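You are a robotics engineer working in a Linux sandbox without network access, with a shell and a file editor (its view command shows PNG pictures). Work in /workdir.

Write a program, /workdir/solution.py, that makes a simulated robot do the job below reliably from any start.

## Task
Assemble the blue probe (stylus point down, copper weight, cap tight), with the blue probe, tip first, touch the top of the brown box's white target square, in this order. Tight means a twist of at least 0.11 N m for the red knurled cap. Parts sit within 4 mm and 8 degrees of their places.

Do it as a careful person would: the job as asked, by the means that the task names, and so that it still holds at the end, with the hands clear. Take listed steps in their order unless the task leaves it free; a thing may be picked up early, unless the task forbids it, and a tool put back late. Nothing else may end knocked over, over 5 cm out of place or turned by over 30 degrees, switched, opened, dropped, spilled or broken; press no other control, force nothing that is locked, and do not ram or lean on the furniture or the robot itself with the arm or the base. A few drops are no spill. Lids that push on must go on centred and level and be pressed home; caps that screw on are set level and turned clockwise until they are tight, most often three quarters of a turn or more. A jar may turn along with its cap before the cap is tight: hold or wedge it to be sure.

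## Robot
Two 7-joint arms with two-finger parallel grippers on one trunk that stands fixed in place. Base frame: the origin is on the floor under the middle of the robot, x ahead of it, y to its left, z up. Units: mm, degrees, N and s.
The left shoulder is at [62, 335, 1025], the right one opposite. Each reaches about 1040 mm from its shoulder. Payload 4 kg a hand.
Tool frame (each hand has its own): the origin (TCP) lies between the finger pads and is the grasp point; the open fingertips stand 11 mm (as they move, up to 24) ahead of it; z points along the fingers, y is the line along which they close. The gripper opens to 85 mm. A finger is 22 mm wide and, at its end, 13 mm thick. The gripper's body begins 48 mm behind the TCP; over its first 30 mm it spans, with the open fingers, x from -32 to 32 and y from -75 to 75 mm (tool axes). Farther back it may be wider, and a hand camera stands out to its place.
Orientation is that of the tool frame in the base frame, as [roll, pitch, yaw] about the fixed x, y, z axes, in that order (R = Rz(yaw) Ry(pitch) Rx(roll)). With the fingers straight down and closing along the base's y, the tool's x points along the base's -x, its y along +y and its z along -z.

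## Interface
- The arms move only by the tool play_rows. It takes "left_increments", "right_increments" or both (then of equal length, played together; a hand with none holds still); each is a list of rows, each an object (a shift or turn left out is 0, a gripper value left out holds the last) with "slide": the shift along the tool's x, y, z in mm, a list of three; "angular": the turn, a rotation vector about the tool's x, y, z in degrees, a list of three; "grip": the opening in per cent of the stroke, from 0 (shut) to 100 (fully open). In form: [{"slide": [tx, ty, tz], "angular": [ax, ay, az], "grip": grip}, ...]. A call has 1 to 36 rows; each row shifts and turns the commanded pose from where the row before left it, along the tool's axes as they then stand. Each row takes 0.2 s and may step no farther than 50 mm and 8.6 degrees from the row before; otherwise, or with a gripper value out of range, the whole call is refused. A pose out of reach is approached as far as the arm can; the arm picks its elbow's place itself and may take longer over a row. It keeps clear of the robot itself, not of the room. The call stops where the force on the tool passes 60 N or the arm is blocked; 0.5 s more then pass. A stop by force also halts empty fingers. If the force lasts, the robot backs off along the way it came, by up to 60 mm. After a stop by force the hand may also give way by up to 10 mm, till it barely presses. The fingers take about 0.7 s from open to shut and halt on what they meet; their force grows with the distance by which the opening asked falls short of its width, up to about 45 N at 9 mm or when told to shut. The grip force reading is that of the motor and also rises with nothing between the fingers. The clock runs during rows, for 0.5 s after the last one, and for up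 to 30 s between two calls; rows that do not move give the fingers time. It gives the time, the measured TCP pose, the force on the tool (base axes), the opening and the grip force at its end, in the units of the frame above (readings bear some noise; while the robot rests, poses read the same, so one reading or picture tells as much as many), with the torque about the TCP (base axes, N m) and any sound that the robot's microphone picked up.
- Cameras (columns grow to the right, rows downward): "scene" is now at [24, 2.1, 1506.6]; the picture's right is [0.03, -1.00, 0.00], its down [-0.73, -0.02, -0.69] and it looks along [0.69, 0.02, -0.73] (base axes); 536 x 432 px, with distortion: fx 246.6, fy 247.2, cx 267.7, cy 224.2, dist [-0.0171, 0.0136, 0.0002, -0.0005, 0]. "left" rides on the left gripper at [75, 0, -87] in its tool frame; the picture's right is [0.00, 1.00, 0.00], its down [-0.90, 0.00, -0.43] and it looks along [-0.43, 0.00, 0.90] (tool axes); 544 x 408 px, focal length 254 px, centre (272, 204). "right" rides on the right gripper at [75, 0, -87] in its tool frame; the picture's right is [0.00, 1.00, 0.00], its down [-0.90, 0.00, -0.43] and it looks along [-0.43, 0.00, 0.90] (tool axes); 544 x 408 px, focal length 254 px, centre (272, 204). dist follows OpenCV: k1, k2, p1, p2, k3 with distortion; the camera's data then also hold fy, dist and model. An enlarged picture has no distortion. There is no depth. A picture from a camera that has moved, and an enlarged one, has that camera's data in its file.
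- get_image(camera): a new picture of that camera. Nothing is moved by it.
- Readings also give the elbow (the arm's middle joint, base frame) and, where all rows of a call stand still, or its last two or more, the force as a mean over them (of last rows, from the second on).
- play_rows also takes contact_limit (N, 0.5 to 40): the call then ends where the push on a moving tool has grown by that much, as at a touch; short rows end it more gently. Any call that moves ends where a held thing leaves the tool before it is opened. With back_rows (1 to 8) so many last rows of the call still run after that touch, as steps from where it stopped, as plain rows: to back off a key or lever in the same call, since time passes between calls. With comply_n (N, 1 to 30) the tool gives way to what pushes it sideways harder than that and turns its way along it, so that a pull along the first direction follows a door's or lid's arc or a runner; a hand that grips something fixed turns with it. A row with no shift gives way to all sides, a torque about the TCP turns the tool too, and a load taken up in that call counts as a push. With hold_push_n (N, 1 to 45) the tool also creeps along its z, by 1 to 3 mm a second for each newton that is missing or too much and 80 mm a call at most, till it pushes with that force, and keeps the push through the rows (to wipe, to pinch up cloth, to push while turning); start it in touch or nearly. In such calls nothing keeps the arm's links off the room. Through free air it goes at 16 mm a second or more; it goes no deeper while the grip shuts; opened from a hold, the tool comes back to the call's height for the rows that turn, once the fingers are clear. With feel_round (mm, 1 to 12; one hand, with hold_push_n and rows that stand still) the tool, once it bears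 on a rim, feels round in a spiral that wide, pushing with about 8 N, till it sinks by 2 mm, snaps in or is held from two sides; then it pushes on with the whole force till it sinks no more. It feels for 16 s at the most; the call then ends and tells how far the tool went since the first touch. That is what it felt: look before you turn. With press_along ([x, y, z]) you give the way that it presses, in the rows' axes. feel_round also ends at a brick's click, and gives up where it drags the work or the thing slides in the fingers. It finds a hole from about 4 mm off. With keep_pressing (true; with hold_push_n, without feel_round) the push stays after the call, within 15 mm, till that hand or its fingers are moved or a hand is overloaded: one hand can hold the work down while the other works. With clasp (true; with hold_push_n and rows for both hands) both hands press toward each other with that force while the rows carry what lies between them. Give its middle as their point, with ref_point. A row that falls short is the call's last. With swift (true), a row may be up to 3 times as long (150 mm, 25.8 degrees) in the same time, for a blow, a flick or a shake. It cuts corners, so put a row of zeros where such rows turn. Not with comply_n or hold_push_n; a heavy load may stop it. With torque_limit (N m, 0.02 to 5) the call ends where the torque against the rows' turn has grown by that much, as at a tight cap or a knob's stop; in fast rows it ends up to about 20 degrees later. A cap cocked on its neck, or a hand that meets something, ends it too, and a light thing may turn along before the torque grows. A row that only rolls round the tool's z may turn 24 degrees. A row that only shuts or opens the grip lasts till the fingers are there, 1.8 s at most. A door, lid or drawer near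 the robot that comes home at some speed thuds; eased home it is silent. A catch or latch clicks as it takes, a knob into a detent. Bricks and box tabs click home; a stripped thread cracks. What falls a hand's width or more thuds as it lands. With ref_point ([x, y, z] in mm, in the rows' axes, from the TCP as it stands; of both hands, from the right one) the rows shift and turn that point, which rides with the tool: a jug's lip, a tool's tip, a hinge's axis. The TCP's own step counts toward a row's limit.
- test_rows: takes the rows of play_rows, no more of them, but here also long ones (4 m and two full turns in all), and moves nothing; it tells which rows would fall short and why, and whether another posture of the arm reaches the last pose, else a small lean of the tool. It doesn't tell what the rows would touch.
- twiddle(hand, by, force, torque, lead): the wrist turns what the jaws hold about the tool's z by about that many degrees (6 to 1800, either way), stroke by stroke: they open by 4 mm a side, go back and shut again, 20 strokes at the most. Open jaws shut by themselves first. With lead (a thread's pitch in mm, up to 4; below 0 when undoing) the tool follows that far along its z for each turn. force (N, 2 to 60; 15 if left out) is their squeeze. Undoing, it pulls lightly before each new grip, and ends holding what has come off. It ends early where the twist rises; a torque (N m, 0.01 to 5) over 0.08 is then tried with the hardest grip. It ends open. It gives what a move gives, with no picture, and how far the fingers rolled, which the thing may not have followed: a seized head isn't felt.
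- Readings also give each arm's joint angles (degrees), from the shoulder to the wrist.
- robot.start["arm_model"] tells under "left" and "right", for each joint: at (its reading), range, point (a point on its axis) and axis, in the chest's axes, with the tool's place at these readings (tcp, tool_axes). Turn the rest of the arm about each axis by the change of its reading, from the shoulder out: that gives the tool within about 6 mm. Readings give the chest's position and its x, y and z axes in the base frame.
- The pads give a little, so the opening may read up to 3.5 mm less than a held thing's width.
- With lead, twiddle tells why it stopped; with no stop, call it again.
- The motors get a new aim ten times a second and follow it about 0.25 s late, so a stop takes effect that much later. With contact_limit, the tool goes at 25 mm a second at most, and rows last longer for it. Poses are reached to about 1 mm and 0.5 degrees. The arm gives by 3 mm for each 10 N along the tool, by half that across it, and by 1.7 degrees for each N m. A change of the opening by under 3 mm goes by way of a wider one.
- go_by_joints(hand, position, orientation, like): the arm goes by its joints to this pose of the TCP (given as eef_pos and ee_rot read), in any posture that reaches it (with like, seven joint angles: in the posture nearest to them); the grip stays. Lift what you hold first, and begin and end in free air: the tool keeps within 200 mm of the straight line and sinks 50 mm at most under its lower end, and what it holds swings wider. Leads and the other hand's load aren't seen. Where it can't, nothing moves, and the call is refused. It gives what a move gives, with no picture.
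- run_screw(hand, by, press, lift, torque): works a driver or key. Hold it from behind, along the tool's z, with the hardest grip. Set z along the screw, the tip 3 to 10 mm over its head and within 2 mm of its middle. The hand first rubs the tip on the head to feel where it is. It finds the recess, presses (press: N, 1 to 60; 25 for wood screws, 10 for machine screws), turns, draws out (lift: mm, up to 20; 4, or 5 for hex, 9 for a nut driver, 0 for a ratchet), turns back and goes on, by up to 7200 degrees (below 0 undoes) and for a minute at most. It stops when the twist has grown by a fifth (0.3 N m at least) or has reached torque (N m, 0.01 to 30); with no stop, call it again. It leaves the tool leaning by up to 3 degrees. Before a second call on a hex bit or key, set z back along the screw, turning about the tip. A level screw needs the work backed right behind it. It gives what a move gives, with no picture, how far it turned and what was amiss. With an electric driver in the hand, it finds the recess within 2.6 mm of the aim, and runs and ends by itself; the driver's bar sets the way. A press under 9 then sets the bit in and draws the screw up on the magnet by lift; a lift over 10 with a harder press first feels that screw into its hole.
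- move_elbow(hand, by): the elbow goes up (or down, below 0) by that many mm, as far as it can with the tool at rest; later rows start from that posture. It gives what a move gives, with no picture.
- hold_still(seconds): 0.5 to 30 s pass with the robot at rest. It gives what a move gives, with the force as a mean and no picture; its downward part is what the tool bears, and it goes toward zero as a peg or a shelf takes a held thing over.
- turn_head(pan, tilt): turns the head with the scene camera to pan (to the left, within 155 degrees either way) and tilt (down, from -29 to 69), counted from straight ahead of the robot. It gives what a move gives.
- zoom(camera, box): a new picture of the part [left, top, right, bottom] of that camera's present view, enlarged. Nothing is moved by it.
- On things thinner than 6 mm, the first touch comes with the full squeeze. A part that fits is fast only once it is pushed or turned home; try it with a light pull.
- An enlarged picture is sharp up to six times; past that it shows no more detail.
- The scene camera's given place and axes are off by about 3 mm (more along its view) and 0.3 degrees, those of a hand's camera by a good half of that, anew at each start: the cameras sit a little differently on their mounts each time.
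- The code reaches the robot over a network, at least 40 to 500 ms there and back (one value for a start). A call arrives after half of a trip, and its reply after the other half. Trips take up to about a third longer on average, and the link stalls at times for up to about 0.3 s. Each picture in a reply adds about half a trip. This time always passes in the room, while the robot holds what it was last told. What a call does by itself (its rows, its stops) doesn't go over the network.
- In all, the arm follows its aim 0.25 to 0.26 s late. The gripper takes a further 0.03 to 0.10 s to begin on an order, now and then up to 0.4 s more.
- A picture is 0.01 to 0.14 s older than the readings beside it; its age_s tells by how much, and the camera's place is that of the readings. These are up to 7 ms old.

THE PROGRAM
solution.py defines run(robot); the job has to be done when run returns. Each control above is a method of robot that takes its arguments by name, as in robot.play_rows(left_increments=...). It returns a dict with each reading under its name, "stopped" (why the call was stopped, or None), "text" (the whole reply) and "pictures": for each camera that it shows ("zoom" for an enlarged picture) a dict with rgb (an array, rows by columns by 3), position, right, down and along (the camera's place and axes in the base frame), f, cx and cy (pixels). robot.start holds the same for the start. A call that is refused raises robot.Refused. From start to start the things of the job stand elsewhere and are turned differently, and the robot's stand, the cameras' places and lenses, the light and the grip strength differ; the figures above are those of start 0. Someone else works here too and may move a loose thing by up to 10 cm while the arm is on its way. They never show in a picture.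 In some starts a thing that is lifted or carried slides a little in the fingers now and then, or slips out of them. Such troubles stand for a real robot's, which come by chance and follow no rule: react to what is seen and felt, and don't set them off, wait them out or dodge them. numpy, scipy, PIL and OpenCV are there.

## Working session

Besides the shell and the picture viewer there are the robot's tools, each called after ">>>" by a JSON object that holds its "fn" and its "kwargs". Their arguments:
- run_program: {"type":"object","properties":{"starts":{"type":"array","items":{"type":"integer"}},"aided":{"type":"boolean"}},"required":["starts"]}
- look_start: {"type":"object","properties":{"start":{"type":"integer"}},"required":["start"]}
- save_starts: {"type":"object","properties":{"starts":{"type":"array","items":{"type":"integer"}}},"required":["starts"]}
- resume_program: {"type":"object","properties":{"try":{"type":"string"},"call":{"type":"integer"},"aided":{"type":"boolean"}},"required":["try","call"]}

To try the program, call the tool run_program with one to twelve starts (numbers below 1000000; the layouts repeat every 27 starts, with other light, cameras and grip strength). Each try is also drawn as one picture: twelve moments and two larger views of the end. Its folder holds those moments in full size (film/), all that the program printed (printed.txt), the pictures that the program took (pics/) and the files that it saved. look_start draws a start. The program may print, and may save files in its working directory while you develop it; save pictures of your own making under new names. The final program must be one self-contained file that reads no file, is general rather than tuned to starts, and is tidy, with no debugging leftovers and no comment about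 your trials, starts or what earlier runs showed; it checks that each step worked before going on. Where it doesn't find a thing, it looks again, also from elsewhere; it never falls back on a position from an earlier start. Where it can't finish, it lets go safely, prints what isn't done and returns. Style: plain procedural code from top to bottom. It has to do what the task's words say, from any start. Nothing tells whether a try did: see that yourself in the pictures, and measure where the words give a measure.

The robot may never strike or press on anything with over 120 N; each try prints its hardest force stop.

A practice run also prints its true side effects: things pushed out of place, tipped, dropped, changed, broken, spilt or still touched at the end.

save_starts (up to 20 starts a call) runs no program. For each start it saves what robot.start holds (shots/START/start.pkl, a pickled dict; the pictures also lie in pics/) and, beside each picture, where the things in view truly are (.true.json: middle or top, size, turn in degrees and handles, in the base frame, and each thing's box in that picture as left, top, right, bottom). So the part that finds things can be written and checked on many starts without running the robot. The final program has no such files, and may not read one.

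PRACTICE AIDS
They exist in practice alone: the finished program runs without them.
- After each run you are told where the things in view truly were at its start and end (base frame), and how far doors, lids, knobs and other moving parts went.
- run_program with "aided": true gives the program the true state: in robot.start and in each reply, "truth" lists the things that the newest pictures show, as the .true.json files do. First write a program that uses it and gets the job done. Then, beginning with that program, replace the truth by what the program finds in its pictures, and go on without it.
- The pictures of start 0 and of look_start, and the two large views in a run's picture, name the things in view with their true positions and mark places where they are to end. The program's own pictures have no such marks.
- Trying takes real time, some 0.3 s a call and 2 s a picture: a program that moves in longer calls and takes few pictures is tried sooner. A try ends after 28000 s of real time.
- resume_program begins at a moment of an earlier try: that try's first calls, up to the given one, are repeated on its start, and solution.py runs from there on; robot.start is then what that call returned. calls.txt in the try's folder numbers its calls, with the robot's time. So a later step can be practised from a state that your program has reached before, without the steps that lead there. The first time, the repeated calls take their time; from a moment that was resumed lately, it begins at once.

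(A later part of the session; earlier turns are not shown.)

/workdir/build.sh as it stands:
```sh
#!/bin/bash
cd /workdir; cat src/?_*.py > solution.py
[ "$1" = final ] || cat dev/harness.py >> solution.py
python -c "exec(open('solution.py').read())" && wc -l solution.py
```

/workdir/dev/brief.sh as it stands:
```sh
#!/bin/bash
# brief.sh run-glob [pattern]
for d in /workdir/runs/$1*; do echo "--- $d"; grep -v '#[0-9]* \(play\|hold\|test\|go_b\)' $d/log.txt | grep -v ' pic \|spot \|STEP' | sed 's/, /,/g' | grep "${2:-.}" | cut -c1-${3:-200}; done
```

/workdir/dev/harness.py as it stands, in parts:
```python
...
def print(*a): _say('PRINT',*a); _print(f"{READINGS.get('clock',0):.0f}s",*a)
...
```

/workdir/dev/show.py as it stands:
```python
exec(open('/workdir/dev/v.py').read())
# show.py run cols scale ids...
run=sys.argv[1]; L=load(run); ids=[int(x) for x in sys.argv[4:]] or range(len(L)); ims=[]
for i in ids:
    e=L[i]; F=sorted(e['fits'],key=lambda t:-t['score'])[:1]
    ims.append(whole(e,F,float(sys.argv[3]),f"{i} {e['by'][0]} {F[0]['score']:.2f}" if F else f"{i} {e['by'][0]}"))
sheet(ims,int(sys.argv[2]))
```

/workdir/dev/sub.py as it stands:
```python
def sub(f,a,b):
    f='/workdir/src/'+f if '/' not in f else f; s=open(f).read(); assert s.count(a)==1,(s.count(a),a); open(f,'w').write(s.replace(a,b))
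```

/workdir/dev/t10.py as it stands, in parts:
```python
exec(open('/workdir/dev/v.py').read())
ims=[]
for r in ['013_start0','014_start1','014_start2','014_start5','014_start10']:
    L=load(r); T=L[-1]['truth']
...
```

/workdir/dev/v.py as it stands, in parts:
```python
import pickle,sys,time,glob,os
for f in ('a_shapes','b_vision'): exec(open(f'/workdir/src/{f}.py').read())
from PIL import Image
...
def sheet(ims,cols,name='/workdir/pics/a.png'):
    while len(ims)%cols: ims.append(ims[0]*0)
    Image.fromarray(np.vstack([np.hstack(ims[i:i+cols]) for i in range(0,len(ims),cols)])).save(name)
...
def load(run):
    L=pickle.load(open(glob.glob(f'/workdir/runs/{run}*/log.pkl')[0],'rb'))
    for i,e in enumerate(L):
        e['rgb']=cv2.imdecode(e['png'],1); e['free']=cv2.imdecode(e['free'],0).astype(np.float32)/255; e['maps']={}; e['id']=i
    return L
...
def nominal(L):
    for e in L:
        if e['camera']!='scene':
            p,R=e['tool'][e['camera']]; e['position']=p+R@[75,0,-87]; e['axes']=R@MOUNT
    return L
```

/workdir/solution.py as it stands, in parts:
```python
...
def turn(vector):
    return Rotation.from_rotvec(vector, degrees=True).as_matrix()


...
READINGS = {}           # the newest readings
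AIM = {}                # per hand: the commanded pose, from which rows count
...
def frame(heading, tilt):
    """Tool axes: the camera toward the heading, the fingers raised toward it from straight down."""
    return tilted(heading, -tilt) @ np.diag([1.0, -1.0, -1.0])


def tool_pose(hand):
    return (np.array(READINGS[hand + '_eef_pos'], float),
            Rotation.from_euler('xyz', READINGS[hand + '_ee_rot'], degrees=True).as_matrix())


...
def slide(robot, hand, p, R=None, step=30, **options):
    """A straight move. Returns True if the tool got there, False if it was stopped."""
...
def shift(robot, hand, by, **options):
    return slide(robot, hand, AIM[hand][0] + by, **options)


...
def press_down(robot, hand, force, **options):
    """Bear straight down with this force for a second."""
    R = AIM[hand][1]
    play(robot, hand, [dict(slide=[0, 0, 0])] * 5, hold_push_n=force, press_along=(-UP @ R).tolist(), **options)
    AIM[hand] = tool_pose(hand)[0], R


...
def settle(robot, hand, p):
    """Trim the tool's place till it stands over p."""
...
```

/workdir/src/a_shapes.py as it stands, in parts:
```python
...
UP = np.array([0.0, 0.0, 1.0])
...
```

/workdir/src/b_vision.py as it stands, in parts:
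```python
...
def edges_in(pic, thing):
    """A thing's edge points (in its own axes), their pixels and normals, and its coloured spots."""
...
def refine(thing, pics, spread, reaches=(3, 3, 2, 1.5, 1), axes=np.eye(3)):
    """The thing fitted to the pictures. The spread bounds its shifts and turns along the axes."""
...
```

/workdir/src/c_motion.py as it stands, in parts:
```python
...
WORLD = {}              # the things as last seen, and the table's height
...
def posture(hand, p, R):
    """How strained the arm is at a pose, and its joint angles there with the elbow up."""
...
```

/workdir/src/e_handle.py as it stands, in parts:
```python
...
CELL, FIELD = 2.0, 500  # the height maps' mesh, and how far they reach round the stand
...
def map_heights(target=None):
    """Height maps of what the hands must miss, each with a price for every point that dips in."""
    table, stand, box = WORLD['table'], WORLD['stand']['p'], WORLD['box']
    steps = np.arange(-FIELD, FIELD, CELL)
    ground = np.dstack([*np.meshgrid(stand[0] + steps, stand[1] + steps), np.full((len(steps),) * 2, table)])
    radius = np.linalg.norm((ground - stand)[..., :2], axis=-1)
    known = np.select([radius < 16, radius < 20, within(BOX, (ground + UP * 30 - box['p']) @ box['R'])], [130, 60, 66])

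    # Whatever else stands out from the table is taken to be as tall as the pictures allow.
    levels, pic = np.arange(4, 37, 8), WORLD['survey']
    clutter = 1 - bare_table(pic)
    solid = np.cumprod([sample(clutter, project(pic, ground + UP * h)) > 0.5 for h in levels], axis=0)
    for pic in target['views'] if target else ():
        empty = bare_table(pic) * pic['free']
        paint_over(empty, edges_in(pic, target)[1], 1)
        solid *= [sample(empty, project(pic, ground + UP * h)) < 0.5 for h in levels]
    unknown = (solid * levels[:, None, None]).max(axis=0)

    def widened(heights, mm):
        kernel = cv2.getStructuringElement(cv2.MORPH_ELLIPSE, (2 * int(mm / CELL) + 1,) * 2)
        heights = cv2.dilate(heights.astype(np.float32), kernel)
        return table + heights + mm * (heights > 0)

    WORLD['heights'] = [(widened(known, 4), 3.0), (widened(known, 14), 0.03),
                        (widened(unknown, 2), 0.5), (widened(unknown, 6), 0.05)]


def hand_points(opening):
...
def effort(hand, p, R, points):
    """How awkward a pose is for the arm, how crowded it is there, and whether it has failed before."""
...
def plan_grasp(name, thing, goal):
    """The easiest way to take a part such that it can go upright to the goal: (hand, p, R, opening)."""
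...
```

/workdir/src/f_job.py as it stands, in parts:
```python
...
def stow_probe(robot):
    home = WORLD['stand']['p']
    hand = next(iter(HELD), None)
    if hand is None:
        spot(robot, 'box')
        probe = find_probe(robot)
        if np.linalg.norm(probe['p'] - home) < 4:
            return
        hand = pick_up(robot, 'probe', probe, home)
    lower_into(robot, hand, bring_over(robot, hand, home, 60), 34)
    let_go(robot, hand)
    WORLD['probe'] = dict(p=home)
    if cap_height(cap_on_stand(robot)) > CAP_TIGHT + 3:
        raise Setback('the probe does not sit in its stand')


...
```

```bash
cd /workdir && python - <<'E'
exec(open('/workdir/dev/sub.py').read())
sub('f_job.py',"home, 60), 34)","home, 60), 20)")
E
./build.sh; cat > dev/t11.py <<'E'
exec(open('/workdir/dev/v.py').read())
for f in ('c_motion','d_look','e_handle','f_job'): exec(open(f'/workdir/src/{f}.py').read())
import time
ims=[]
for r,name,s,a,b in (('014_start10','weight',27,28,29),('013_start0','weight',16,17,18),('013_start0','stylus',8,9,10),('014_start1','cap',24,26,27),('014_start5','cap',29,30,31)):
    L=nominal(load(r)); WORLD.update(L[b]['world']); WORLD.update(survey=L[s],failed=[]); assert L[s]['camera']=='scene'
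    t=max(L[b]['fits'],key=lambda t:t['score']); t=dict(refine(t,[L[a],L[b]],(3,3,2,1,1,1)),views=[L[a],L[b]])
    t0=time.time(); map_heights(t); t1=time.time(); hand,p,R,o=plan_grasp(name,t,WORLD['stand']['p']+UP*33); print(r,name,hand,p.round(),R[:,2].round(2),o,round(effort(hand,p,R,hand_points(o)),1),round(posture(hand,p,R)[0],1),round(t1-t0,1),round(time.time()-t1,1))
    H=np.dstack([WORLD['heights'][2][0],WORLD['heights'][0][0],WORLD['heights'][2][0]*0+800])-800
    im=cv2.resize(np.clip(H*[5,1.5,0],0,255).astype(np.uint8),None,fx=2,fy=2,interpolation=cv2.INTER_NEAREST)
    P=p+hand_points(o)@R.T; P=P[P[:,2]<845]
    for q in (P-WORLD['stand']['p']+FIELD)[:,:2]: cv2.circle(im,(int(q[0]),int(q[1])),0,(255,255,255),-1)
    for q in (edges_in(L[a],t)[0]@t['R'].T+t['p']-WORLD['stand']['p']+FIELD)[:,:2]: cv2.circle(im,(int(q[0]),int(q[1])),0,(0,255,255),-1)
    ims.append(np.ascontiguousarray(im[250:750,250:750].transpose(1,0,2)[::-1,::-1]))
    if len(ims)==1: ims.append(cv2.resize(L[a]['rgb'][:,68:476],(500,500)))
sheet(ims,3)
E
python dev/t11.py
```

```text
1276 solution.py
014_start10 weight right [ 788. -103.  825.] [ 0.19 -0.01 -0.98] 32 28.8 5.6 1.0 0.5
013_start0 weight right [681. -80. 861.] [ 0.72  0.26 -0.64] 32 0.3 0.1 0.6 0.7
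013_start0 stylus right [649. -38. 882.] [ 0.75  0.43 -0.5 ] 32 0.0 0.0 0.6 1.1
014_start1 cap left [758.  80. 829.] [ 0.13 -0.11 -0.98] 49 2.0 1.3 0.6 0.9
014_start5 cap right [ 675. -136.  829.] [ 0.16  0.06 -0.98] 49 0.0 0.0 0.5 1.0
```

View /workdir/pics/a.png

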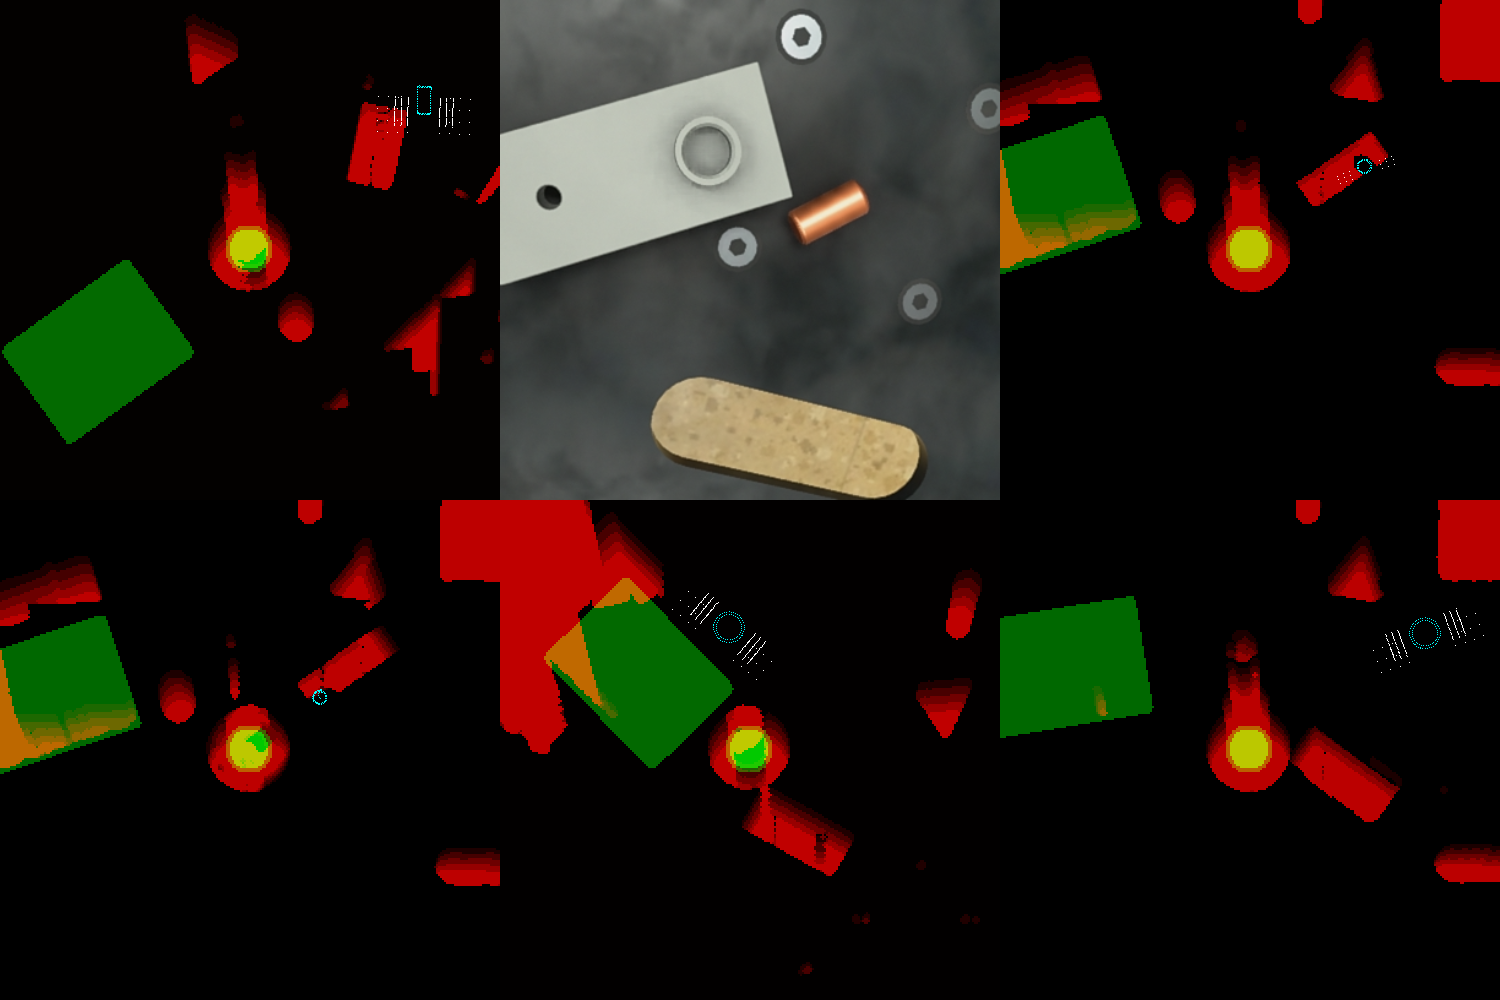

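```bash
cd /workdir && python - <<'E'
exec(open('/workdir/dev/sub.py').read())
sub('e_handle.py',"[130, 60, 66]","[113, 60, 66]")
sub('e_handle.py',"(widened(known, 14), 0.03)","(widened(known, 14), 0.02)")
E
./build.sh; python dev/t11.py
```

```text
1276 solution.py
014_start10 weight right [ 788. -103.  825.] [ 0.19 -0.01 -0.98] 32 28.8 5.6 0.9 0.5
013_start0 weight left [689. -71. 864.] [ 0.26 -0.22 -0.94] 32 0.2 0.0 0.6 0.5
013_start0 stylus left [657. -28. 887.] [ 0.3  -0.17 -0.94] 32 0.0 0.0 0.5 0.8
014_start1 cap left [758.  80. 829.] [ 0.13 -0.11 -0.98] 49 1.8 1.3 0.5 0.6
014_start5 cap right [ 675. -136.  829.] [ 0.16  0.06 -0.98] 49 0.0 0.0 0.5 0.9
```

>>> {"fn": "run_program", "kwargs": {"starts": [2,5,22,13], "aided": true}}

```text
start 2: the program ran to its end; ended at 820 s after 395 calls; force stops 0; side effects: none; picture: runs/015_start2/film.png
truly, at the start (base frame, mm): steel stylus middle [342.0, 331.0, 839.0], turned -73.0 degrees; copper weight middle [358.0, 280.0, 844.0], turned -73.0 degrees; red knurled cap middle [501.0, 245.0, 809.0], turned 49.0 degrees; blue probe middle [368.0, 424.0, 879.0], turned -45.0 degrees; white target square middle [366.0, 555.0, 862.0], turned 98.0 degrees; green target square middle [269.0, 582.0, 862.0], turned -40.0 degrees; blue target square middle [327.0, 603.0, 862.0], turned -33.0 degrees; brown test box middle [316.0, 578.0, 830.0], turned -32.0 degrees; grey stylus rack middle [350.0, 305.0, 818.0], turned -73.0 degrees; green test triangle middle [559.0, 470.0, 807.0], turned 65.0 degrees; brass test cylinder middle [580.0, 551.0, 820.0], turned 45.0 degrees
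truly, at the end (base frame, mm): steel stylus middle [367.0, 425.0, 845.0], turned -148.0 degrees; copper weight middle [367.0, 425.0, 894.0], turned -15.0 degrees; red knurled cap middle [368.0, 425.0, 916.0], turned 127.0 degrees; blue probe middle [368.0, 425.0, 879.0], turned 35.0 degrees; white target square middle [366.0, 555.0, 862.0], turned 98.0 degrees; green target square middle [269.0, 582.0, 862.0], turned -40.0 degrees; blue target square middle [327.0, 603.0, 862.0], turned -33.0 degrees; brown test box middle [316.0, 578.0, 830.0], turned -32.0 degrees; grey stylus rack middle [350.0, 305.0, 818.0], turned -73.0 degrees
truly, parts that move: blue camera button slides from 0 (shut) to 4 (open) mm: -0 at the start, -0 to -0 on the way, -0 at the end; black stop button slides from 0 (shut) to 4 (open) mm: -0 at the start, -0 to -0 on the way, -0 at the end; green start button slides from 0 (shut) to 4 (open) mm: -0 at the start, -0 to -0 on the way, -0 at the end; red power switch turns from 0 (shut) to 90 (open) degrees: 90 at the start, 90 to 90 on the way, 90 at the end
278s Setback: the cap does not go in
671s Setback: the probe does not sit in its stand
820s Done: the probe is assembled, has touched the white square and stands in its holder.
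395 calls 76 pics real 1023s cpu 54s

start 5: the program ran to its end; ended at 880 s after 419 calls; force stops 0; side effects: none; picture: runs/015_start5/film.png
truly, at the start (base frame, mm): steel stylus middle [537.0, -32.0, 839.0], turned -125.0 degrees; copper weight middle [507.0, -76.0, 844.0], turned -125.0 degrees; red knurled cap middle [637.0, -76.0, 809.0], turned 45.0 degrees; blue probe middle [560.0, 40.0, 879.0], turned -90.0 degrees; white target square middle [629.0, 237.0, 865.0], turned -67.0 degrees; grey stylus rack middle [521.0, -55.0, 818.0], turned -125.0 degrees; green test triangle middle [727.0, -63.0, 807.0], turned 20.0 degrees
truly, at the end (base frame, mm): steel stylus middle [539.0, 204.0, 811.0], turned 35.0 degrees; copper weight middle [569.0, 165.0, 814.0], turned 38.0 degrees; red knurled cap middle [582.0, 147.0, 816.0], turned -141.0 degrees; blue probe middle [560.0, 176.0, 814.0], turned 38.0 degrees; white target square middle [628.0, 237.0, 865.0], turned -67.0 degrees
truly, parts that move: blue camera button slides from 0 (shut) to 4 (open) mm: -0 at the start, -0 to -0 on the way, -0 at the end; green start button slides from 0 (shut) to 4 (open) mm: -0 at the start, -0 to -0 on the way, -0 at the end
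584s Setback: the probe does not sit in its stand
639s Setback: the left hand was stopped on its way down
702s Setback: the right hand was stopped on its way down
756s Setback: the left hand was stopped on its way down
817s Setback: the right hand was stopped on its way down
874s Setback: the left hand was stopped on its way down
880s Not done: put the probe back
419 calls 82 pics real 1007s cpu 77s

start 22: the program ran to its end; ended at 612 s after 287 calls; force stops 0; side effects: none; picture: runs/015_start22/film.png
truly, at the start (base frame, mm): steel stylus middle [496.0, -37.0, 839.0], turned -140.0 degrees; copper weight middle [369.0, -101.0, 807.0], turned -73.0 degrees; red knurled cap middle [574.0, -7.0, 809.0], turned 147.0 degrees; blue probe middle [566.0, 57.0, 879.0], turned -135.0 degrees; white target square middle [742.0, 156.0, 862.0], turned 83.0 degrees; grey stylus rack middle [475.0, -55.0, 818.0], turned -140.0 degrees; green target square middle [725.0, 243.0, 862.0], turned -105.0 degrees; red test square middle [499.0, -293.0, 809.0], turned -37.0 degrees; brown test box middle [741.0, 199.0, 830.0], turned -97.0 degrees; blue target square middle [769.0, 200.0, 862.0], turned -98.0 degrees; grey sample tray middle [548.0, -301.0, 810.0], turned -45.0 degrees
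truly, at the end (base frame, mm): steel stylus middle [566.0, 56.0, 845.0], turned -94.0 degrees; copper weight middle [566.0, 56.0, 894.0], turned -13.0 degrees; red knurled cap middle [566.0, 56.0, 916.0], turned 159.0 degrees; blue probe middle [566.0, 56.0, 879.0], turned -125.0 degrees; white target square middle [742.0, 156.0, 862.0], turned 83.0 degrees
truly, parts that move: blue camera button slides from 0 (shut) to 4 (open) mm: -0 at the start, -0 to -0 on the way, -0 at the end; green start button slides from 0 (shut) to 4 (open) mm: -0 at the start, -0 to -0 on the way, -0 at the end; black stop button slides from 0 (shut) to 4 (open) mm: -0 at the start, -0 to -0 on the way, -0 at the end
612s Done: the probe is assembled, has touched the white square and stands in its holder.
287 calls 52 pics real 732s cpu 25s

start 13: the program ran to its end; ended at 352 s after 182 calls; force stops 0; side effects: none; picture: runs/015_start13/film.png
truly, at the start (base frame, mm): steel stylus middle [508.0, -13.0, 839.0], turned -64.0 degrees; copper weight middle [537.0, -78.0, 844.0], turned -55.0 degrees; red knurled cap middle [647.0, -70.0, 809.0], turned 160.0 degrees; blue probe middle [610.0, -10.0, 879.0], turned -90.0 degrees; white target square middle [683.0, 144.0, 865.0], turned 37.0 degrees; grey stylus rack middle [520.0, -37.0, 818.0], turned -64.0 degrees; green target square middle [641.0, 158.0, 862.0], turned -100.0 degrees; blue target square middle [689.0, 118.0, 862.0], turned -93.0 degrees; brown test box middle [662.0, 115.0, 830.0], turned -92.0 degrees
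truly, at the end (base frame, mm): steel stylus middle [508.0, -13.0, 839.0], turned -64.0 degrees; copper weight middle [537.0, -78.0, 844.0], turned -55.0 degrees; red knurled cap middle [647.0, -70.0, 809.0], turned 160.0 degrees; blue probe middle [610.0, -10.0, 879.0], turned -90.0 degrees; white target square middle [683.0, 144.0, 865.0], turned 37.0 degrees
truly, parts that move: green start button slides from 0 (shut) to 4 (open) mm: -0 at the start, -0 to -0 on the way, -0 at the end
66s Setback: the probe does not show clearly to the hands
121s Setback: the probe does not show clearly to the hands
176s Setback: the probe does not show clearly to the hands
232s Setback: the probe does not show clearly to the hands
288s Setback: the probe does not show clearly to the hands
344s Setback: the probe does not show clearly to the hands
352s Not done: find the probe, put the stylus in, put the weight in, screw the cap on, touch the white square, put the probe back
182 calls 42 pics real 349s cpu 13s
```

```bash
cd /workdir && dev/brief.sh 015_start2/ . 190 | grep -v 'plan\|uppermost'; dev/brief.sh 015_start5 'grip\|PRINT\|lifted\|cap_on\|calib\|inspect.*probe' 190 | head -28; python dev/show.py 015_start13 4 0.7 0 1 2 3 4 5 6
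```

```text
--- /workdir/runs/015_start2/calls.txt
--- /workdir/runs/015_start2/film
--- /workdir/runs/015_start2/film.png
--- /workdir/runs/015_start2/log.pkl
--- /workdir/runs/015_start2/log.txt
--- /workdir/runs/015_start2/pics
--- /workdir/runs/015_start2/printed.txt
--- /workdir/runs/015_start2/solution.py
--- /workdir/runs/015_start2/states.pkl
--- /workdir/runs/015_start5
  63.9 calib stand p[560.1,40.1,888.2] tilt 0.0 score 0.88 ERR[0.1,0.1,0.2] truetilt 0 {'scene': [1.77,0.13,-0.39,0.0,0.0,0.0],'right': [1.13,0.57,1.84,-0.05,0.02,-0.0],'left': [-0.73,0.02,-
 117.6 lifted [-1.4,0.0,22.2] 21.2 true_inhand[-0.8,0.1,22.7]
 120.5 grip [-1.5,-0.2,22.2] 21.7 true_inhand[-0.8,1.1,22.9] stylus p[537.1,-32.1,1012.5] tilt 1.6 score 0.46 ERR[-1.5,0.4,0.5] truetilt 2
 125.1 grip [-1.6,-0.2,22.2] 21.6 true_inhand[-0.8,0.7,22.0] stylus p[559.8,39.9,993.5] tilt 0.2 score 0.46 ERR[-1.1,0.0,-0.5] truetilt 1
 189.0 lifted [-2.0,0.0,23.4] 19.8 true_inhand[-0.9,-0.0,23.6]
 191.8 grip [-2.1,-0.2,23.3] 19.7 true_inhand[-1.0,-0.5,23.0] weight p[505.5,-75.9,963.4] tilt 0.1 score 0.68 ERR[-0.5,-0.9,-0.6] truetilt 0
 197.1 grip [-2.0,-0.3,23.4] 19.3 true_inhand[-2.2,-0.3,24.7] weight p[561.0,39.7,943.3] tilt 0.4 score 0.66 ERR[-0.0,-0.3,1.3] truetilt 0
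 257.1 lifted [-0.9,0.0,18.7] 10.7 true_inhand[0.1,0.3,17.1]
 260.0 grip [-0.8,-0.1,18.5] 10.9 true_inhand[1.2,0.2,18.0] cap p[634.1,-75.3,961.2] tilt 1.0 score 0.67 ERR[-1.9,-0.3,-0.8] truetilt 0
 266.1 grip [-1.4,-0.3,17.8] 11.0 true_inhand[-0.5,0.0,16.8] cap p[558.6,40.4,938.8] tilt 0.2 score 0.67 ERR[-0.4,-0.6,-1.2] truetilt 1
 293.4 cap_on [0.7,0.9,32.3]
 460.6 cap_on [0.1,0.2,27.6]
 472.4 cap_on [0.3,0.0,27.9]
 518.9 lifted [-2.2,0.0,12.1] 84.9 true_inhand[-6.9,-0.3,13.0]
 521.4 grip [-6.8,-0.2,12.3] 85.4 true_inhand[-6.9,0.3,13.6] probe p[556.9,40.2,1022.3] tilt 0.5 score 0.65 ERR[-1.1,-0.9,0.3] truetilt 1
 529.8 grip [-7.0,-0.3,12.0] 86.3 true_inhand[-6.8,0.5,13.5] probe p[629.5,236.5,954.0] tilt 1.0 score 0.68 ERR[-1.6,-0.6,-0.0] truetilt 1
 542.8 grip [-7.0,-0.4,11.9] 86.4 true_inhand[-7.2,-0.0,13.9] probe p[627.4,236.8,1028.3] tilt 0.4 score 0.71 ERR[-1.6,-1.3,0.3] truetilt 0
 550.1 grip [-7.0,-0.4,11.9] 86.4 true_inhand[-7.4,-0.5,13.6] probe p[560.3,39.6,944.5] tilt 0.2 score 0.69 ERR[-0.7,-1.5,0.5] truetilt 0
 584.3 cap_on [21.1,108.1,-77.9]
 584.3 PRINT Setback: the probe does not sit in its stand
 603.2 cap_on [21.4,107.8,-77.8]
 628.8 inspect [565.0,169.0,814.0] probe p[565.1,169.4,814.3] tilt 85.9 score 0.61 ERR[-0.3,0.5,-0.4] truetilt 86
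 638.9 PRINT Setback: the left hand was stopped on its way down
 658.2 cap_on [21.1,107.9,-78.0]
 683.2 inspect [565.0,169.0,814.0] probe p[565.0,169.2,814.3] tilt 86.0 score 0.62 ERR[-0.3,0.3,-0.3] truetilt 86
 702.1 PRINT Setback: the right hand was stopped on its way down
 722.5 cap_on [21.2,107.8,-77.9]grep: /workdir/runs/015_start2/calls.txt/log.txt: Not a directory
grep: /workdir/runs/015_start2/film/log.txt: No such file or directory
grep: /workdir/runs/015_start2/film.png/log.txt: Not a directory
grep: /workdir/runs/015_start2/log.pkl/log.txt: Not a directory
grep: /workdir/runs/015_start2/log.txt/log.txt: Not a directory
grep: /workdir/runs/015_start2/pics/log.txt: No such file or directory
grep: /workdir/runs/015_start2/printed.txt/log.txt: Not a directory
grep: /workdir/runs/015_start2/solution.py/log.txt: Not a directory
grep: /workdir/runs/015_start2/states.pkl/log.txt: Not a directory
```

View /workdir/pics/a.png

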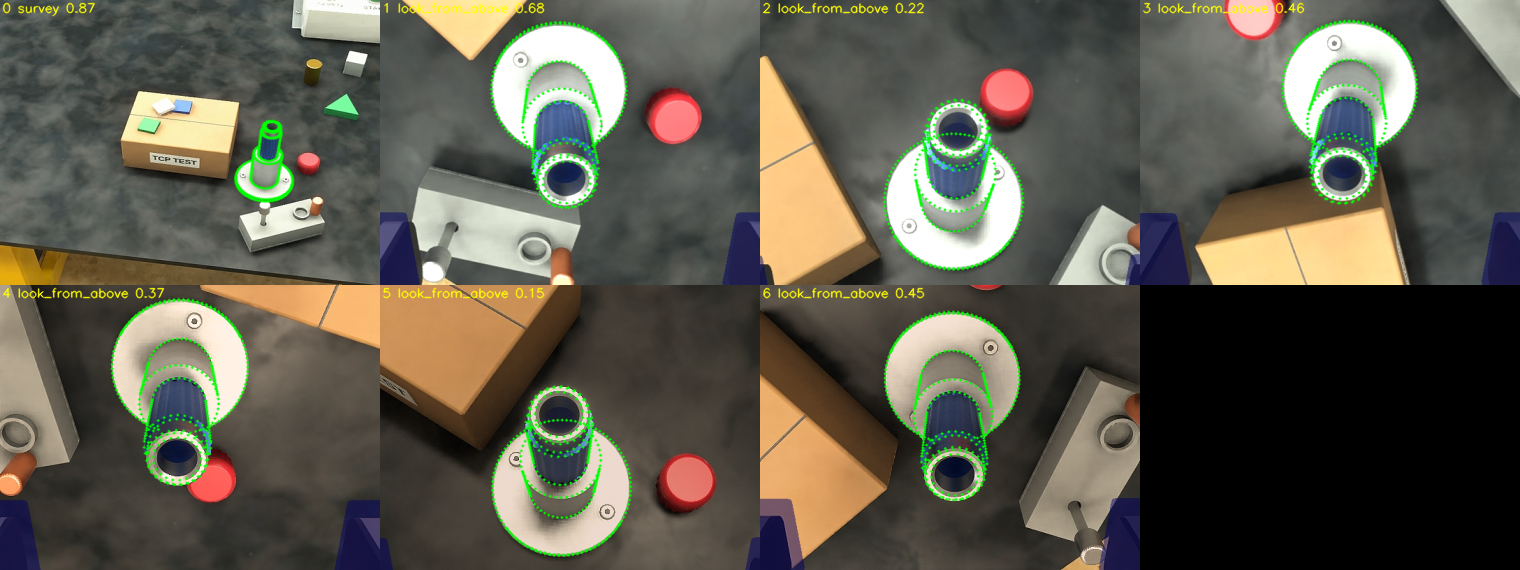

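```bash
cd /workdir && sed -i 's#for d in /workdir/runs/$1\*; do#for d in /workdir/runs/$1; do#' dev/brief.sh; grep -B14 -m1 'pic.*inspect<cap_on_stand<stow' runs/015_start5/log.txt | cut -c1-170; echo; grep -B16 -m1 'pic.*inspect<cap_on_stand<stow' runs/015_start2/log.txt | cut -c1-170;  echo; grep -B9 -m1 'cap does not go in' runs/015_start2/log.txt | cut -c1-330; dev/brief.sh 015_start2 'cap_on\|calib\|lifted' 170; grep -B3 -m1 'left hand was stopped' runs/015_start5/log.txt | cut -c1-170
```

```text
 251.1    #148 test left ok
 254.3    #149 play l [366.9, 424.0, 976.8] [180.0, -1.0, 20.0] F[0.2, 0.4, -0.9] gap 30.8 j[-39, 7, -24, 113, 3, 59, -6] 
 255.4    #150 play l [366.8, 423.7, 957.6] [180.0, -1.0, 20.0] F[-1.2, -0.4, 0.0] gap 30.8 j[-38, 8, -24, 115, 4, 55, -8] 
 256.6 pic 31 left check_grip<carry_to<bring_over
 256.6 grip [0.4, 0.0, 16.9] 1.5 true_inhand[2.3, -0.6, 14.9] cap p[367.4, 423.8, 941.1] tilt 0.6 score 0.63 ERR[-1.6, -1.2, -1.9] truetilt 1
 258.1    #153 play l [366.5, 423.6, 957.9] [-180.0, -1.0, 20.0] F[1.1, 0.1, -0.2] gap 30.8 j[-38, 8, -24, 116, 4, 55, -7] 
 259.4    #154 play l [366.7, 424.1, 946.6] [-180.0, -1.0, 20.0] F[-1.0, -1.3, -0.2] gap 30.8 j[-38, 9, -23, 117, 5, 52, -8] 
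 261.1    #155 play l [367.1, 423.9, 942.6] [-180.0, -1.0, 20.0] F[-0.3, -0.8, 1.3] gap 30.8 j[-37, 10, -23, 117, 5, 51, -8] ["stopped in row 5 (left hand): the force on the tool changed by as much as was asked; the commanded pose now lies on the row's line, as far along as the tool got"]
 278.4    #156 play l [371.0, 425.4, 942.9] [180.0, -1.0, 20.0] F[0.4, -1.9, 5.8] gap 30.8 j[-37, 10, -22, 116, 5, 52, -8] ['the left tool went since the first touch: [4.1, 1.5, 0.4]']
 278.4 PRINT Setback: the cap does not go in
--- /workdir/runs/015_start2
  55.1 calib stand p[367.8,424.3,888.3] tilt 0.0 score 0.89 ERR[-0.2,0.3,0.3] truetilt 0 {'scene': [-2.08,-4.2,2.67,0.0,0.0,0.0],'right': [-0.25,0.2,0.64,0.02,-0.0,-0.01]
 106.1 lifted [-1.5,0.0,21.7] 19.6 true_inhand[-0.6,-0.6,21.2]
 189.8 lifted [-2.0,0.0,23.7] 20.0 true_inhand[-1.8,-0.4,23.5]
 248.0 lifted [0.4,0.0,17.7] 0.7 true_inhand[2.0,-0.1,14.7]
 333.5 lifted [0.1,-0.0,17.4] 1.0 true_inhand[-0.1,-0.0,17.2]
 362.5 cap_on [0.2,-0.1,32.1]
 523.7 cap_on [0.0,-0.2,27.7]
 535.1 cap_on [0.0,-0.6,27.2]
 579.2 lifted [-2.1,0.0,12.1] 85.0 true_inhand[-1.8,0.2,11.2]
 670.7 cap_on 
 721.5 cap_on 
 769.4 lifted [-2.5,-0.0,12.2] 85.1 true_inhand[-2.4,-0.2,12.7]
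 814.5 cap_on [-0.2,0.1,27.6]
 632.5    #305 play l [563.8, 165.2, 976.2] [-170.0, 1.0, -52.0] F[-0.5, -0.2, -0.5] gap 84.9 j[0, 35, -40, 79, 33, 72, 7] 
 633.8    #306 play l [563.6, 165.4, 976.1] [-170.0, 1.0, -52.0] F[0.4, 0.7, -0.6] gap 44.6 j[0, 35, -40, 79, 33, 72, 7] 
 638.9    #307 play l [564.2, 164.9, 876.5] [-170.0, 1.0, -52.0] F[-0.7, -0.9, 0.5] gap 44.6 j[1, 42, -36, 88, 39, 59, 0] ["stopped in row 22 (left hand): the force on th
 638.9 PRINT Setback: the left hand was stopped on its way down
```

```bash
cd /workdir && for r in 015_start5 015_start2; do awk '/STEP stow/{f=1} f' runs/$r/log.txt | grep -v 'test\| pic ' | sed -n '6,16p' | sed 's/, /,/g' | cut -c1-200; echo; done; grep -n 'pic .* \(left\|right\)' runs/015_start2/log.txt | awk '{print $4,$6}' | sed -n '19,25p;44,56p' | cut -c1-50| tr '\n' ';'; grep 'pic .*pick_up' runs/015_start5/log.txt | awk '{print $3}' | tr '\n' ' '
```

```text
 550.1 grip [-7.0,-0.4,11.9] 86.4 true_inhand[-7.4,-0.5,13.6] probe p[560.3,39.6,944.5] tilt 0.2 score 0.69 ERR[-0.7,-1.5,0.5] truetilt 0
 551.8    #265 play r [554.9,29.4,953.1] [180.0,-86.0,60.0] F[-0.3,0.5,-1.1] gap 25.4 j[13,51,-2,124,45,-82,-1] 
 554.1    #266 play r [554.8,29.2,915.6] [-180.0,-86.0,60.0] F[0.2,0.2,-1.4] gap 25.4 j[13,57,-2,123,45,-85,1] 
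 555.0    #267 play r [554.4,29.4,916.3] [180.0,-86.0,60.0] F[0.3,1.1,-1.0] gap 25.4 j[13,57,-2,123,45,-85,1] 
 557.1    #268 play r [553.7,29.7,910.3] [-180.0,-86.0,59.0] F[-1.0,-0.6,-2.0] gap 25.4 j[13,58,-2,122,45,-85,2] ["stopped in row 7 (right hand): the force on the tool changed by as much as was asked;
 558.2    #269 play r [554.1,31.1,911.0] [-180.0,-86.0,59.0] F[-0.6,-0.1,-0.9] gap 44.6 j[13,58,-2,122,44,-85,2] 
 560.9    #271 play r [553.8,30.7,949.2] [-180.0,-86.0,60.0] F[0.5,-0.6,0.4] gap 44.8 j[13,52,-3,124,45,-81,0] 
 562.6    #272 play r [555.6,33.2,1062.3] [180.0,-86.0,60.0] F[-0.6,-0.7,-1.4] gap 44.3 j[12,34,-4,123,47,-69,-14] ['heard: thud']
 571.6    #273 go_b r [273.7,-588.2,1150.1] [-180.0,-0.0,-50.0] F[0.3,0.3,-1.0] gap 44.3 j[-43,2,7,84,0,92,1] 
 577.7    #275 play l [557.4,42.8,988.1] [-180.0,0.0,14.0] F[1.1,-0.4,0.0] gap 84.9 j[16,42,-29,59,19,82,-56] 
 583.1    #279 play l [579.6,149.6,975.0] [-180.0,0.0,-65.0] F[-0.4,-0.1,-0.8] gap 84.9 j[-3,43,-48,68,31,80,23] 

 608.2 grip [-1.5,0.1,11.4] 85.6 true_inhand[-2.0,-0.0,11.9] probe p[367.1,424.5,946.5] tilt 0.2 score 0.69 ERR[0.2,-0.5,0.5] truetilt 1
 609.9    #301 play r [369.1,413.5,948.8] [177.0,-85.0,103.0] F[0.3,0.5,-1.0] gap 25.9 j[55,62,9,79,54,-67,-36] 
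 612.2    #302 play r [369.8,413.0,911.8] [177.0,-85.0,103.0] F[0.8,0.6,-1.6] gap 25.9 j[55,66,8,77,53,-68,-33] 
 614.2    #303 play r [369.6,413.6,904.4] [178.0,-85.0,102.0] F[-0.5,0.6,-1.8] gap 25.9 j[55,67,8,77,53,-68,-32] ["stopped in row 7 (right hand): the force on the tool changed by as much as was asked;
 615.3    #304 play r [369.8,413.6,905.6] [178.0,-86.0,102.0] F[0.7,0.6,-1.4] gap 44.5 j[54,67,8,77,53,-69,-32] 
 618.0    #306 play r [369.1,414.1,940.8] [178.0,-86.0,102.0] F[-0.7,-0.2,-1.2] gap 44.5 j[54,63,8,78,54,-67,-34] 
 619.5    #307 play r [369.6,412.4,1059.4] [179.0,-86.0,101.0] F[0.1,0.1,-0.5] gap 44.5 j[55,51,9,79,61,-61,-46] 
 629.8    #308 go_b r [274.2,-588.0,1149.7] [180.0,0.0,-50.0] F[-0.2,0.3,0.6] gap 44.5 j[-40,2,10,84,0,92,1] 
 632.8    #310 play l [367.8,424.2,990.8] [-180.0,-0.0,61.0] F[-0.5,0.0,-1.2] gap 84.7 j[-33,6,-18,111,2,62,-46] 
 638.5    #314 play l [399.4,424.6,973.9] [180.0,0.0,-30.0] F[-0.2,-1.0,0.8] gap 84.7 j[-41,13,-31,107,7,61,37] 
 641.8    #317 play l [399.8,424.6,1033.2] [-180.0,0.0,-30.0] F[-0.1,-0.4,0.3] gap 84.7 j[-42,9,-31,100,5,71,39] 

23 check_grip<carry_to<bring_over;24 uppermost_part<insert<insert_weight;27 look_from_above<inspect<locate;28 look_from_above<inspect<locate;29 pick_up<set_cap<close_probe;30 check_grip<bring_over<set_cap;31 check_grip<carry_to<bring_over;55 check_tip_over<touch_square<attempt;56 check_tip_over<touch_square<attempt;57 check_grip<bring_over<stow_probe;58 check_grip<carry_to<bring_over;59 look_from_above<inspect<cap_on_stand;60 look_from_above<inspect<cap_on_stand;61 look_from_above<inspect<cap_on_stand;62 look_from_above<inspect<cap_on_stand;64 look_from_above<inspect<cap_on_stand;65 look_from_above<inspect<cap_on_stand;66 look_from_above<inspect<cap_on_stand;67 look_from_above<inspect<cap_on_stand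;69 look_from_above<inspect<locate;12 21 29 43 
```

```bash
cd /workdir && awk '/STEP close_probe/{f=1} f' runs/015_start2/log.txt | grep -v 'test\| pic \|go_b' | sed -n '7,20p' | sed 's/, /,/g' | cut -c1-150;  python dev/show.py 015_start2 4 0.72 28 29 30 31 58 59 60 61
```

```text
 230.2 inspect [500.0,245.0,810.0] cap p[500.3,245.6,806.9] tilt 0.8 score 0.89 ERR[-0.7,0.6,-2.1] truetilt 0
 230.2 plan left [500.3,245.6,824.2] z [0.0,0.0,-1.0] x [0.98,-0.17,0.0] 49
 234.9    #137 play l [500.3,245.6,974.7] [180.0,0.0,-10.0] F[0.2,-0.2,0.6] gap 85.3 j[-12,26,-34,90,16,67,-15] 
 236.2    #138 play l [500.2,245.5,974.4] [180.0,0.0,-10.0] F[-0.4,-0.5,0.0] gap 49.2 j[-12,26,-34,90,16,67,-15] 
 241.7    #139 play l [499.8,245.9,855.0] [180.0,0.0,-10.0] F[0.2,0.4,1.3] gap 49.2 j[-9,35,-30,101,23,49,-21] 
 245.2    #142 play l [498.5,246.1,824.6] [180.0,0.0,-10.0] F[0.6,0.0,-0.3] gap 49.2 j[-8,38,-28,103,24,44,-23] 
 246.5    #143 play l [498.5,246.2,824.7] [180.0,0.0,-10.0] F[0.1,-0.5,0.8] gap 30.8 j[-8,38,-28,103,24,44,-23] 
 248.0    #144 play l [498.0,246.3,849.7] [180.0,0.0,-10.0] F[-0.3,-0.6,-0.2] gap 30.8 j[-9,36,-29,102,23,48,-21] 
 248.0 lifted [0.4,0.0,17.7] 0.7 true_inhand[2.0,-0.1,14.7]
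 249.9    #145 play l [498.3,245.5,978.8] [180.0,0.0,-10.0] F[-0.1,-1.3,-0.5] gap 30.8 j[-12,26,-33,90,15,68,-14] 
 251.1 grip [0.3,-0.0,17.2] 1.1 true_inhand[2.9,0.2,15.0] cap p[498.5,245.6,960.8] tilt 1.2 score 0.64 ERR[-2.5,0.6,-2.2] truetilt 0
 254.3    #149 play l [366.9,424.0,976.8] [180.0,-1.0,20.0] F[0.2,0.4,-0.9] gap 30.8 j[-39,7,-24,113,3,59,-6] 
 255.4    #150 play l [366.8,423.7,957.6] [180.0,-1.0,20.0] F[-1.2,-0.4,0.0] gap 30.8 j[-38,8,-24,115,4,55,-8] 
 256.6 grip [0.4,0.0,16.9] 1.5 true_inhand[2.3,-0.6,14.9] cap p[367.4,423.8,941.1] tilt 0.6 score 0.63 ERR[-1.6,-1.2,-1.9] truetilt 1
```

View /workdir/pics/a.png

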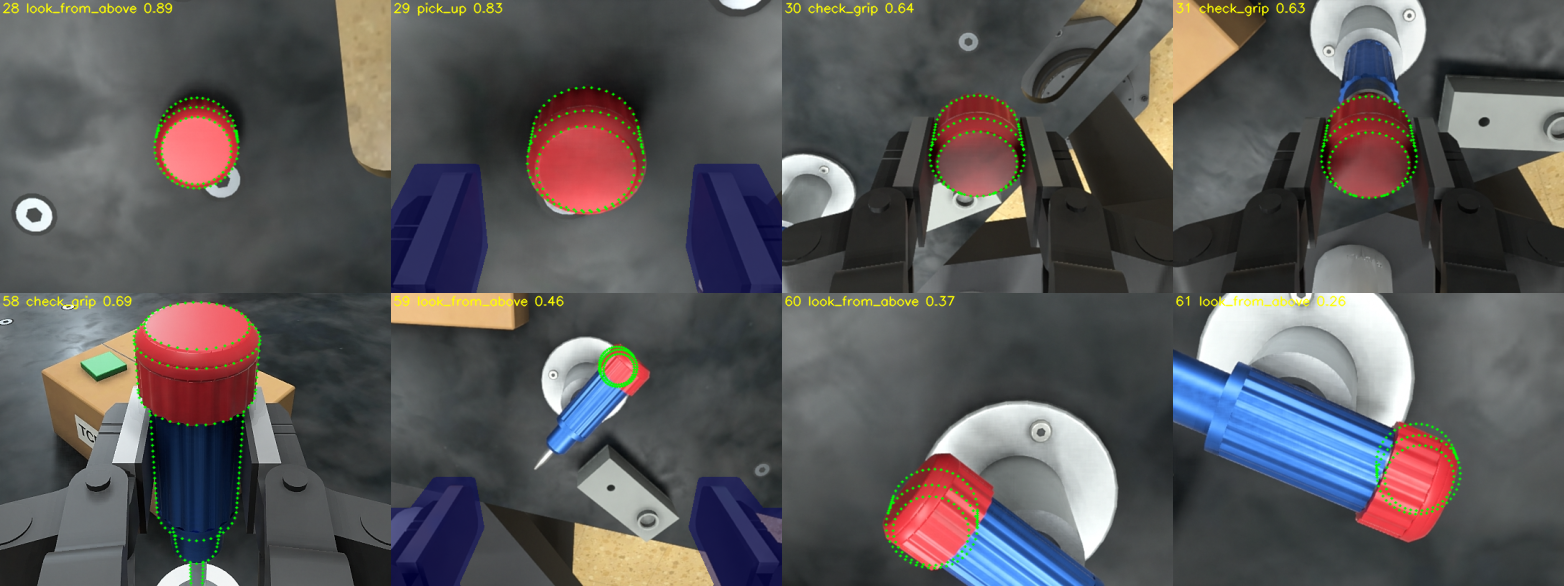

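```bash
cd /workdir && cat src/?_*.py > solution.py && cat >> solution.py <<'E'

def run(robot):
    READINGS.update(robot.start); h='left'; WORLD['table']=800
    p,R=tool_pose(h); R=frame(20,0); AIM[h]=tool_pose(h)
    c=np.array([365.6,423.6,946.5]); slide(robot,h,c,R,step=3)
    def poke(d,f=3):
        slide(robot,h,c+[*d,0],step=3); a=tool_pose(h)[0]
        shift(robot,h,-UP*12,step=1.5,contact_limit=f); b=tool_pose(h)[0]; F=READINGS[h+'_contact_force']
        return np.round(a[:2]-c[:2],1),np.round(b[:2]-c[:2],1),round(b[2],1),F
    for d in [(0,0),(1,0),(2,0),(3,0),(-1,0),(-2,0),(-3,0),(0,1),(0,2),(0,3),(0,-1),(0,-2),(0,-3)]:
        print(d,*poke(d)); slide(robot,h,np.append(AIM[h][0][:2],c[2]),step=3)
    for d,r in [((2.5,0),3),((-2.5,0),3),((0,3),5)]:
        print('feel',d,r,*poke(d)); t=READINGS['clock']; press_down(robot,h,5,feel_round=r)
        print('   ->',np.round(tool_pose(h)[0]-c*[1,1,0],1),round(READINGS['clock']-t,1),[l for l in READINGS['text'].split('\n') if 'touch' in l or 'stopped' in l])
        slide(robot,h,np.append(AIM[h][0][:2],c[2]),step=3)
E
grep -n '^15[2-4]' runs/015_start2/calls.txt | cut -c1-100
```

```text
152:152 256.8 s zoom
153:153 258.1 s play_rows
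154:154 259.4 s play_rows
```

>>> {"fn": "resume_program", "kwargs": {"try": "015_start2", "call": 153}}

```text
start 2: the program ran to its end; ended at 388 s after 52 calls; force stops 0; side effects: tp cap is still touched; picture: runs/016_start2/film.png
truly, at the start (base frame, mm): steel stylus middle [342.0, 331.0, 839.0], turned -73.0 degrees; copper weight middle [358.0, 280.0, 844.0], turned -73.0 degrees; red knurled cap middle [501.0, 245.0, 809.0], turned 49.0 degrees; blue probe middle [368.0, 424.0, 879.0], turned -45.0 degrees; white target square middle [366.0, 555.0, 862.0], turned 98.0 degrees; green target square middle [269.0, 582.0, 862.0], turned -40.0 degrees; blue target square middle [327.0, 603.0, 862.0], turned -33.0 degrees; brown test box middle [316.0, 578.0, 830.0], turned -32.0 degrees; grey stylus rack middle [350.0, 305.0, 818.0], turned -73.0 degrees; green test triangle middle [559.0, 470.0, 807.0], turned 65.0 degrees; brass test cylinder middle [580.0, 551.0, 820.0], turned 45.0 degrees
truly, at the end (base frame, mm): steel stylus middle [368.0, 425.0, 856.0], turned 141.0 degrees; copper weight middle [365.0, 424.0, 905.0], turned -96.0 degrees; red knurled cap middle [364.0, 424.0, 931.0], turned 76.0 degrees; blue probe middle [366.0, 424.0, 890.0], turned -42.0 degrees; white target square middle [366.0, 555.0, 862.0], turned 98.0 degrees; grey stylus rack middle [350.0, 305.0, 818.0], turned -73.0 degrees; brown test box middle [316.0, 578.0, 830.0], turned -32.0 degrees; blue target square middle [327.0, 603.0, 862.0], turned -33.0 degrees; green target square middle [269.0, 582.0, 862.0], turned -40.0 degrees; green test triangle middle [559.0, 470.0, 807.0], turned 65.0 degrees; brass test cylinder middle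 [580.0, 551.0, 820.0], turned 45.0 degrees; aluminium gauge cube middle [658.0, 530.0, 815.0], turned 33.0 degrees; red test square middle [718.0, 357.0, 809.0], turned 53.0 degrees; grey sample tray middle [725.0, 406.0, 810.0], turned 45.0 degrees; blue test disc middle [732.0, 456.0, 810.0], turned 45.0 degrees; blue camera button middle [707.0, 650.0, 877.0], slid to -0.0 (shut 0.0, open 4.0)
truly, parts that move: blue camera button slides from 0 (shut) to 4 (open) mm: -0 at the start, -0 to -0 on the way, -0 at the end; black stop button slides from 0 (shut) to 4 (open) mm: -0 at the start, -0 to -0 on the way, -0 at the end
(0, 0) [0.2 0. ] [0.3 0.1] 935.5 [-0.7, 1.1, -0.4]
(1, 0) [1.1 0. ] [0.7 0.2] 935.5 [-0.1, -1.0, -0.2]
(2, 0) [ 1.3 -0.2] [1.9 0.2] 935.8 [-0.8, -1.0, -0.8]
(3, 0) [ 2.6 -0.4] [2.7 0.2] 935.8 [0.1, 0.0, 0.0]
(-1, 0) [ 0.1 -0.2] [-0.8  0. ] 935.5 [0.0, 0.3, 0.0]
(-2, 0) [-1.4  0.1] [-1.1 -0.3] 935.7 [0.6, 0.3, -0.4]
(-3, 0) [-1.9 -0.3] [-1.8 -0.5] 935.6 [1.2, -0.2, 0.3]
(0, 1) [-0.3 -0.1] [0.4 0.4] 935.6 [0.0, -0.6, -1.2]
(0, 2) [0.5 1.1] [0.3 0.8] 935.9 [1.1, -2.6, -1.1]
(0, 3) [0.1 1.3] [0.4 1.7] 936.1 [0.0, -4.2, -1.7]
(0, -1) [ 0.1 -0.8] [ 0.1 -0.6] 935.9 [0.2, -0.1, -1.5]
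(0, -2) [ 0.3 -1.6] [ 0.3 -1.3] 936.4 [0.0, 0.5, -0.7]
(0, -3) [ 0.2 -2. ] [ 0.3 -1.8] 937.2 [0.3, 2.4, -1.7]
feel (2.5, 0) 3 [ 2.5 -0.2] [2.5 0.2] 936.9 [-0.8, 0.1, -0.9]
   -> [  3.2  -2.2 935.7] 17.3 ['the left tool went since the first touch: [1.0, -2.3, -0.1]']
feel (-2.5, 0) 3 [-1.1 -2.7] [-1.5 -2.7] 935.8 [0.4, 0.7, -0.3]
   -> [ -5.3  -1.1 935.7] 11.1 ['the left tool went since the first touch: [-3.1, 1.9, 0.1]', 'stopped in row 5 (left hand): it sank and bears again, or is held from two sides; the commanded pose is now the measured one']
feel (0, 3) 5 [-0.5  1.8] [0.1 1.4] 935.2 [-0.5, -3.3, -0.2]
   -> [-4.30e+00 -5.00e-01  9.35e+02] 17.0 ['the left tool went since the first touch: [-4.3, -1.9, 0.1]']
```

```bash
cd /workdir && cat src/?_*.py > solution.py && cat >> solution.py <<'E'

def run(robot):
    READINGS.update(robot.start); h='left'; WORLD['table']=800
    p,R=tool_pose(h); R=frame(20,0); AIM[h]=tool_pose(h)
    c=np.array([365.6,423.6,946.5]); slide(robot,h,c,R,step=3)
    def poke(d,f=3):
        slide(robot,h,c+[*d,0],step=3); settle(robot,h,c+[*d,0])
        shift(robot,h,-UP*12,step=1.5,contact_limit=f); b=tool_pose(h)[0]; F=READINGS[h+'_contact_force']
        print(np.round(b[:2]-c[:2],1),round(b[2],1),F); return b[2]<938
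    def up(): slide(robot,h,np.append(AIM[h][0][:2],c[2]),step=3)
    for r in (3.2,2.4):
        for a in range(0,360,90):
            if poke(r*turn(UP*a)[:2,0]): return
            up()
    for r in (2.5,4):
        if poke((2.8,0)): return
        t=READINGS['clock']; press_down(robot,h,5,feel_round=r)
        print('feel',r,np.round(tool_pose(h)[0]-c*[1,1,0],1),round(READINGS['clock']-t,1),[l[:90] for l in READINGS['text'].split('\n') if 'touch' in l or 'stopped' in l])
        if tool_pose(h)[0][2]<938: return
        up()
    for r in (1.8,1.2):
        for a in range(0,360,90):
            if poke(r*turn(UP*a)[:2,0]): return
            up()
E
```

```text
(no output)
```

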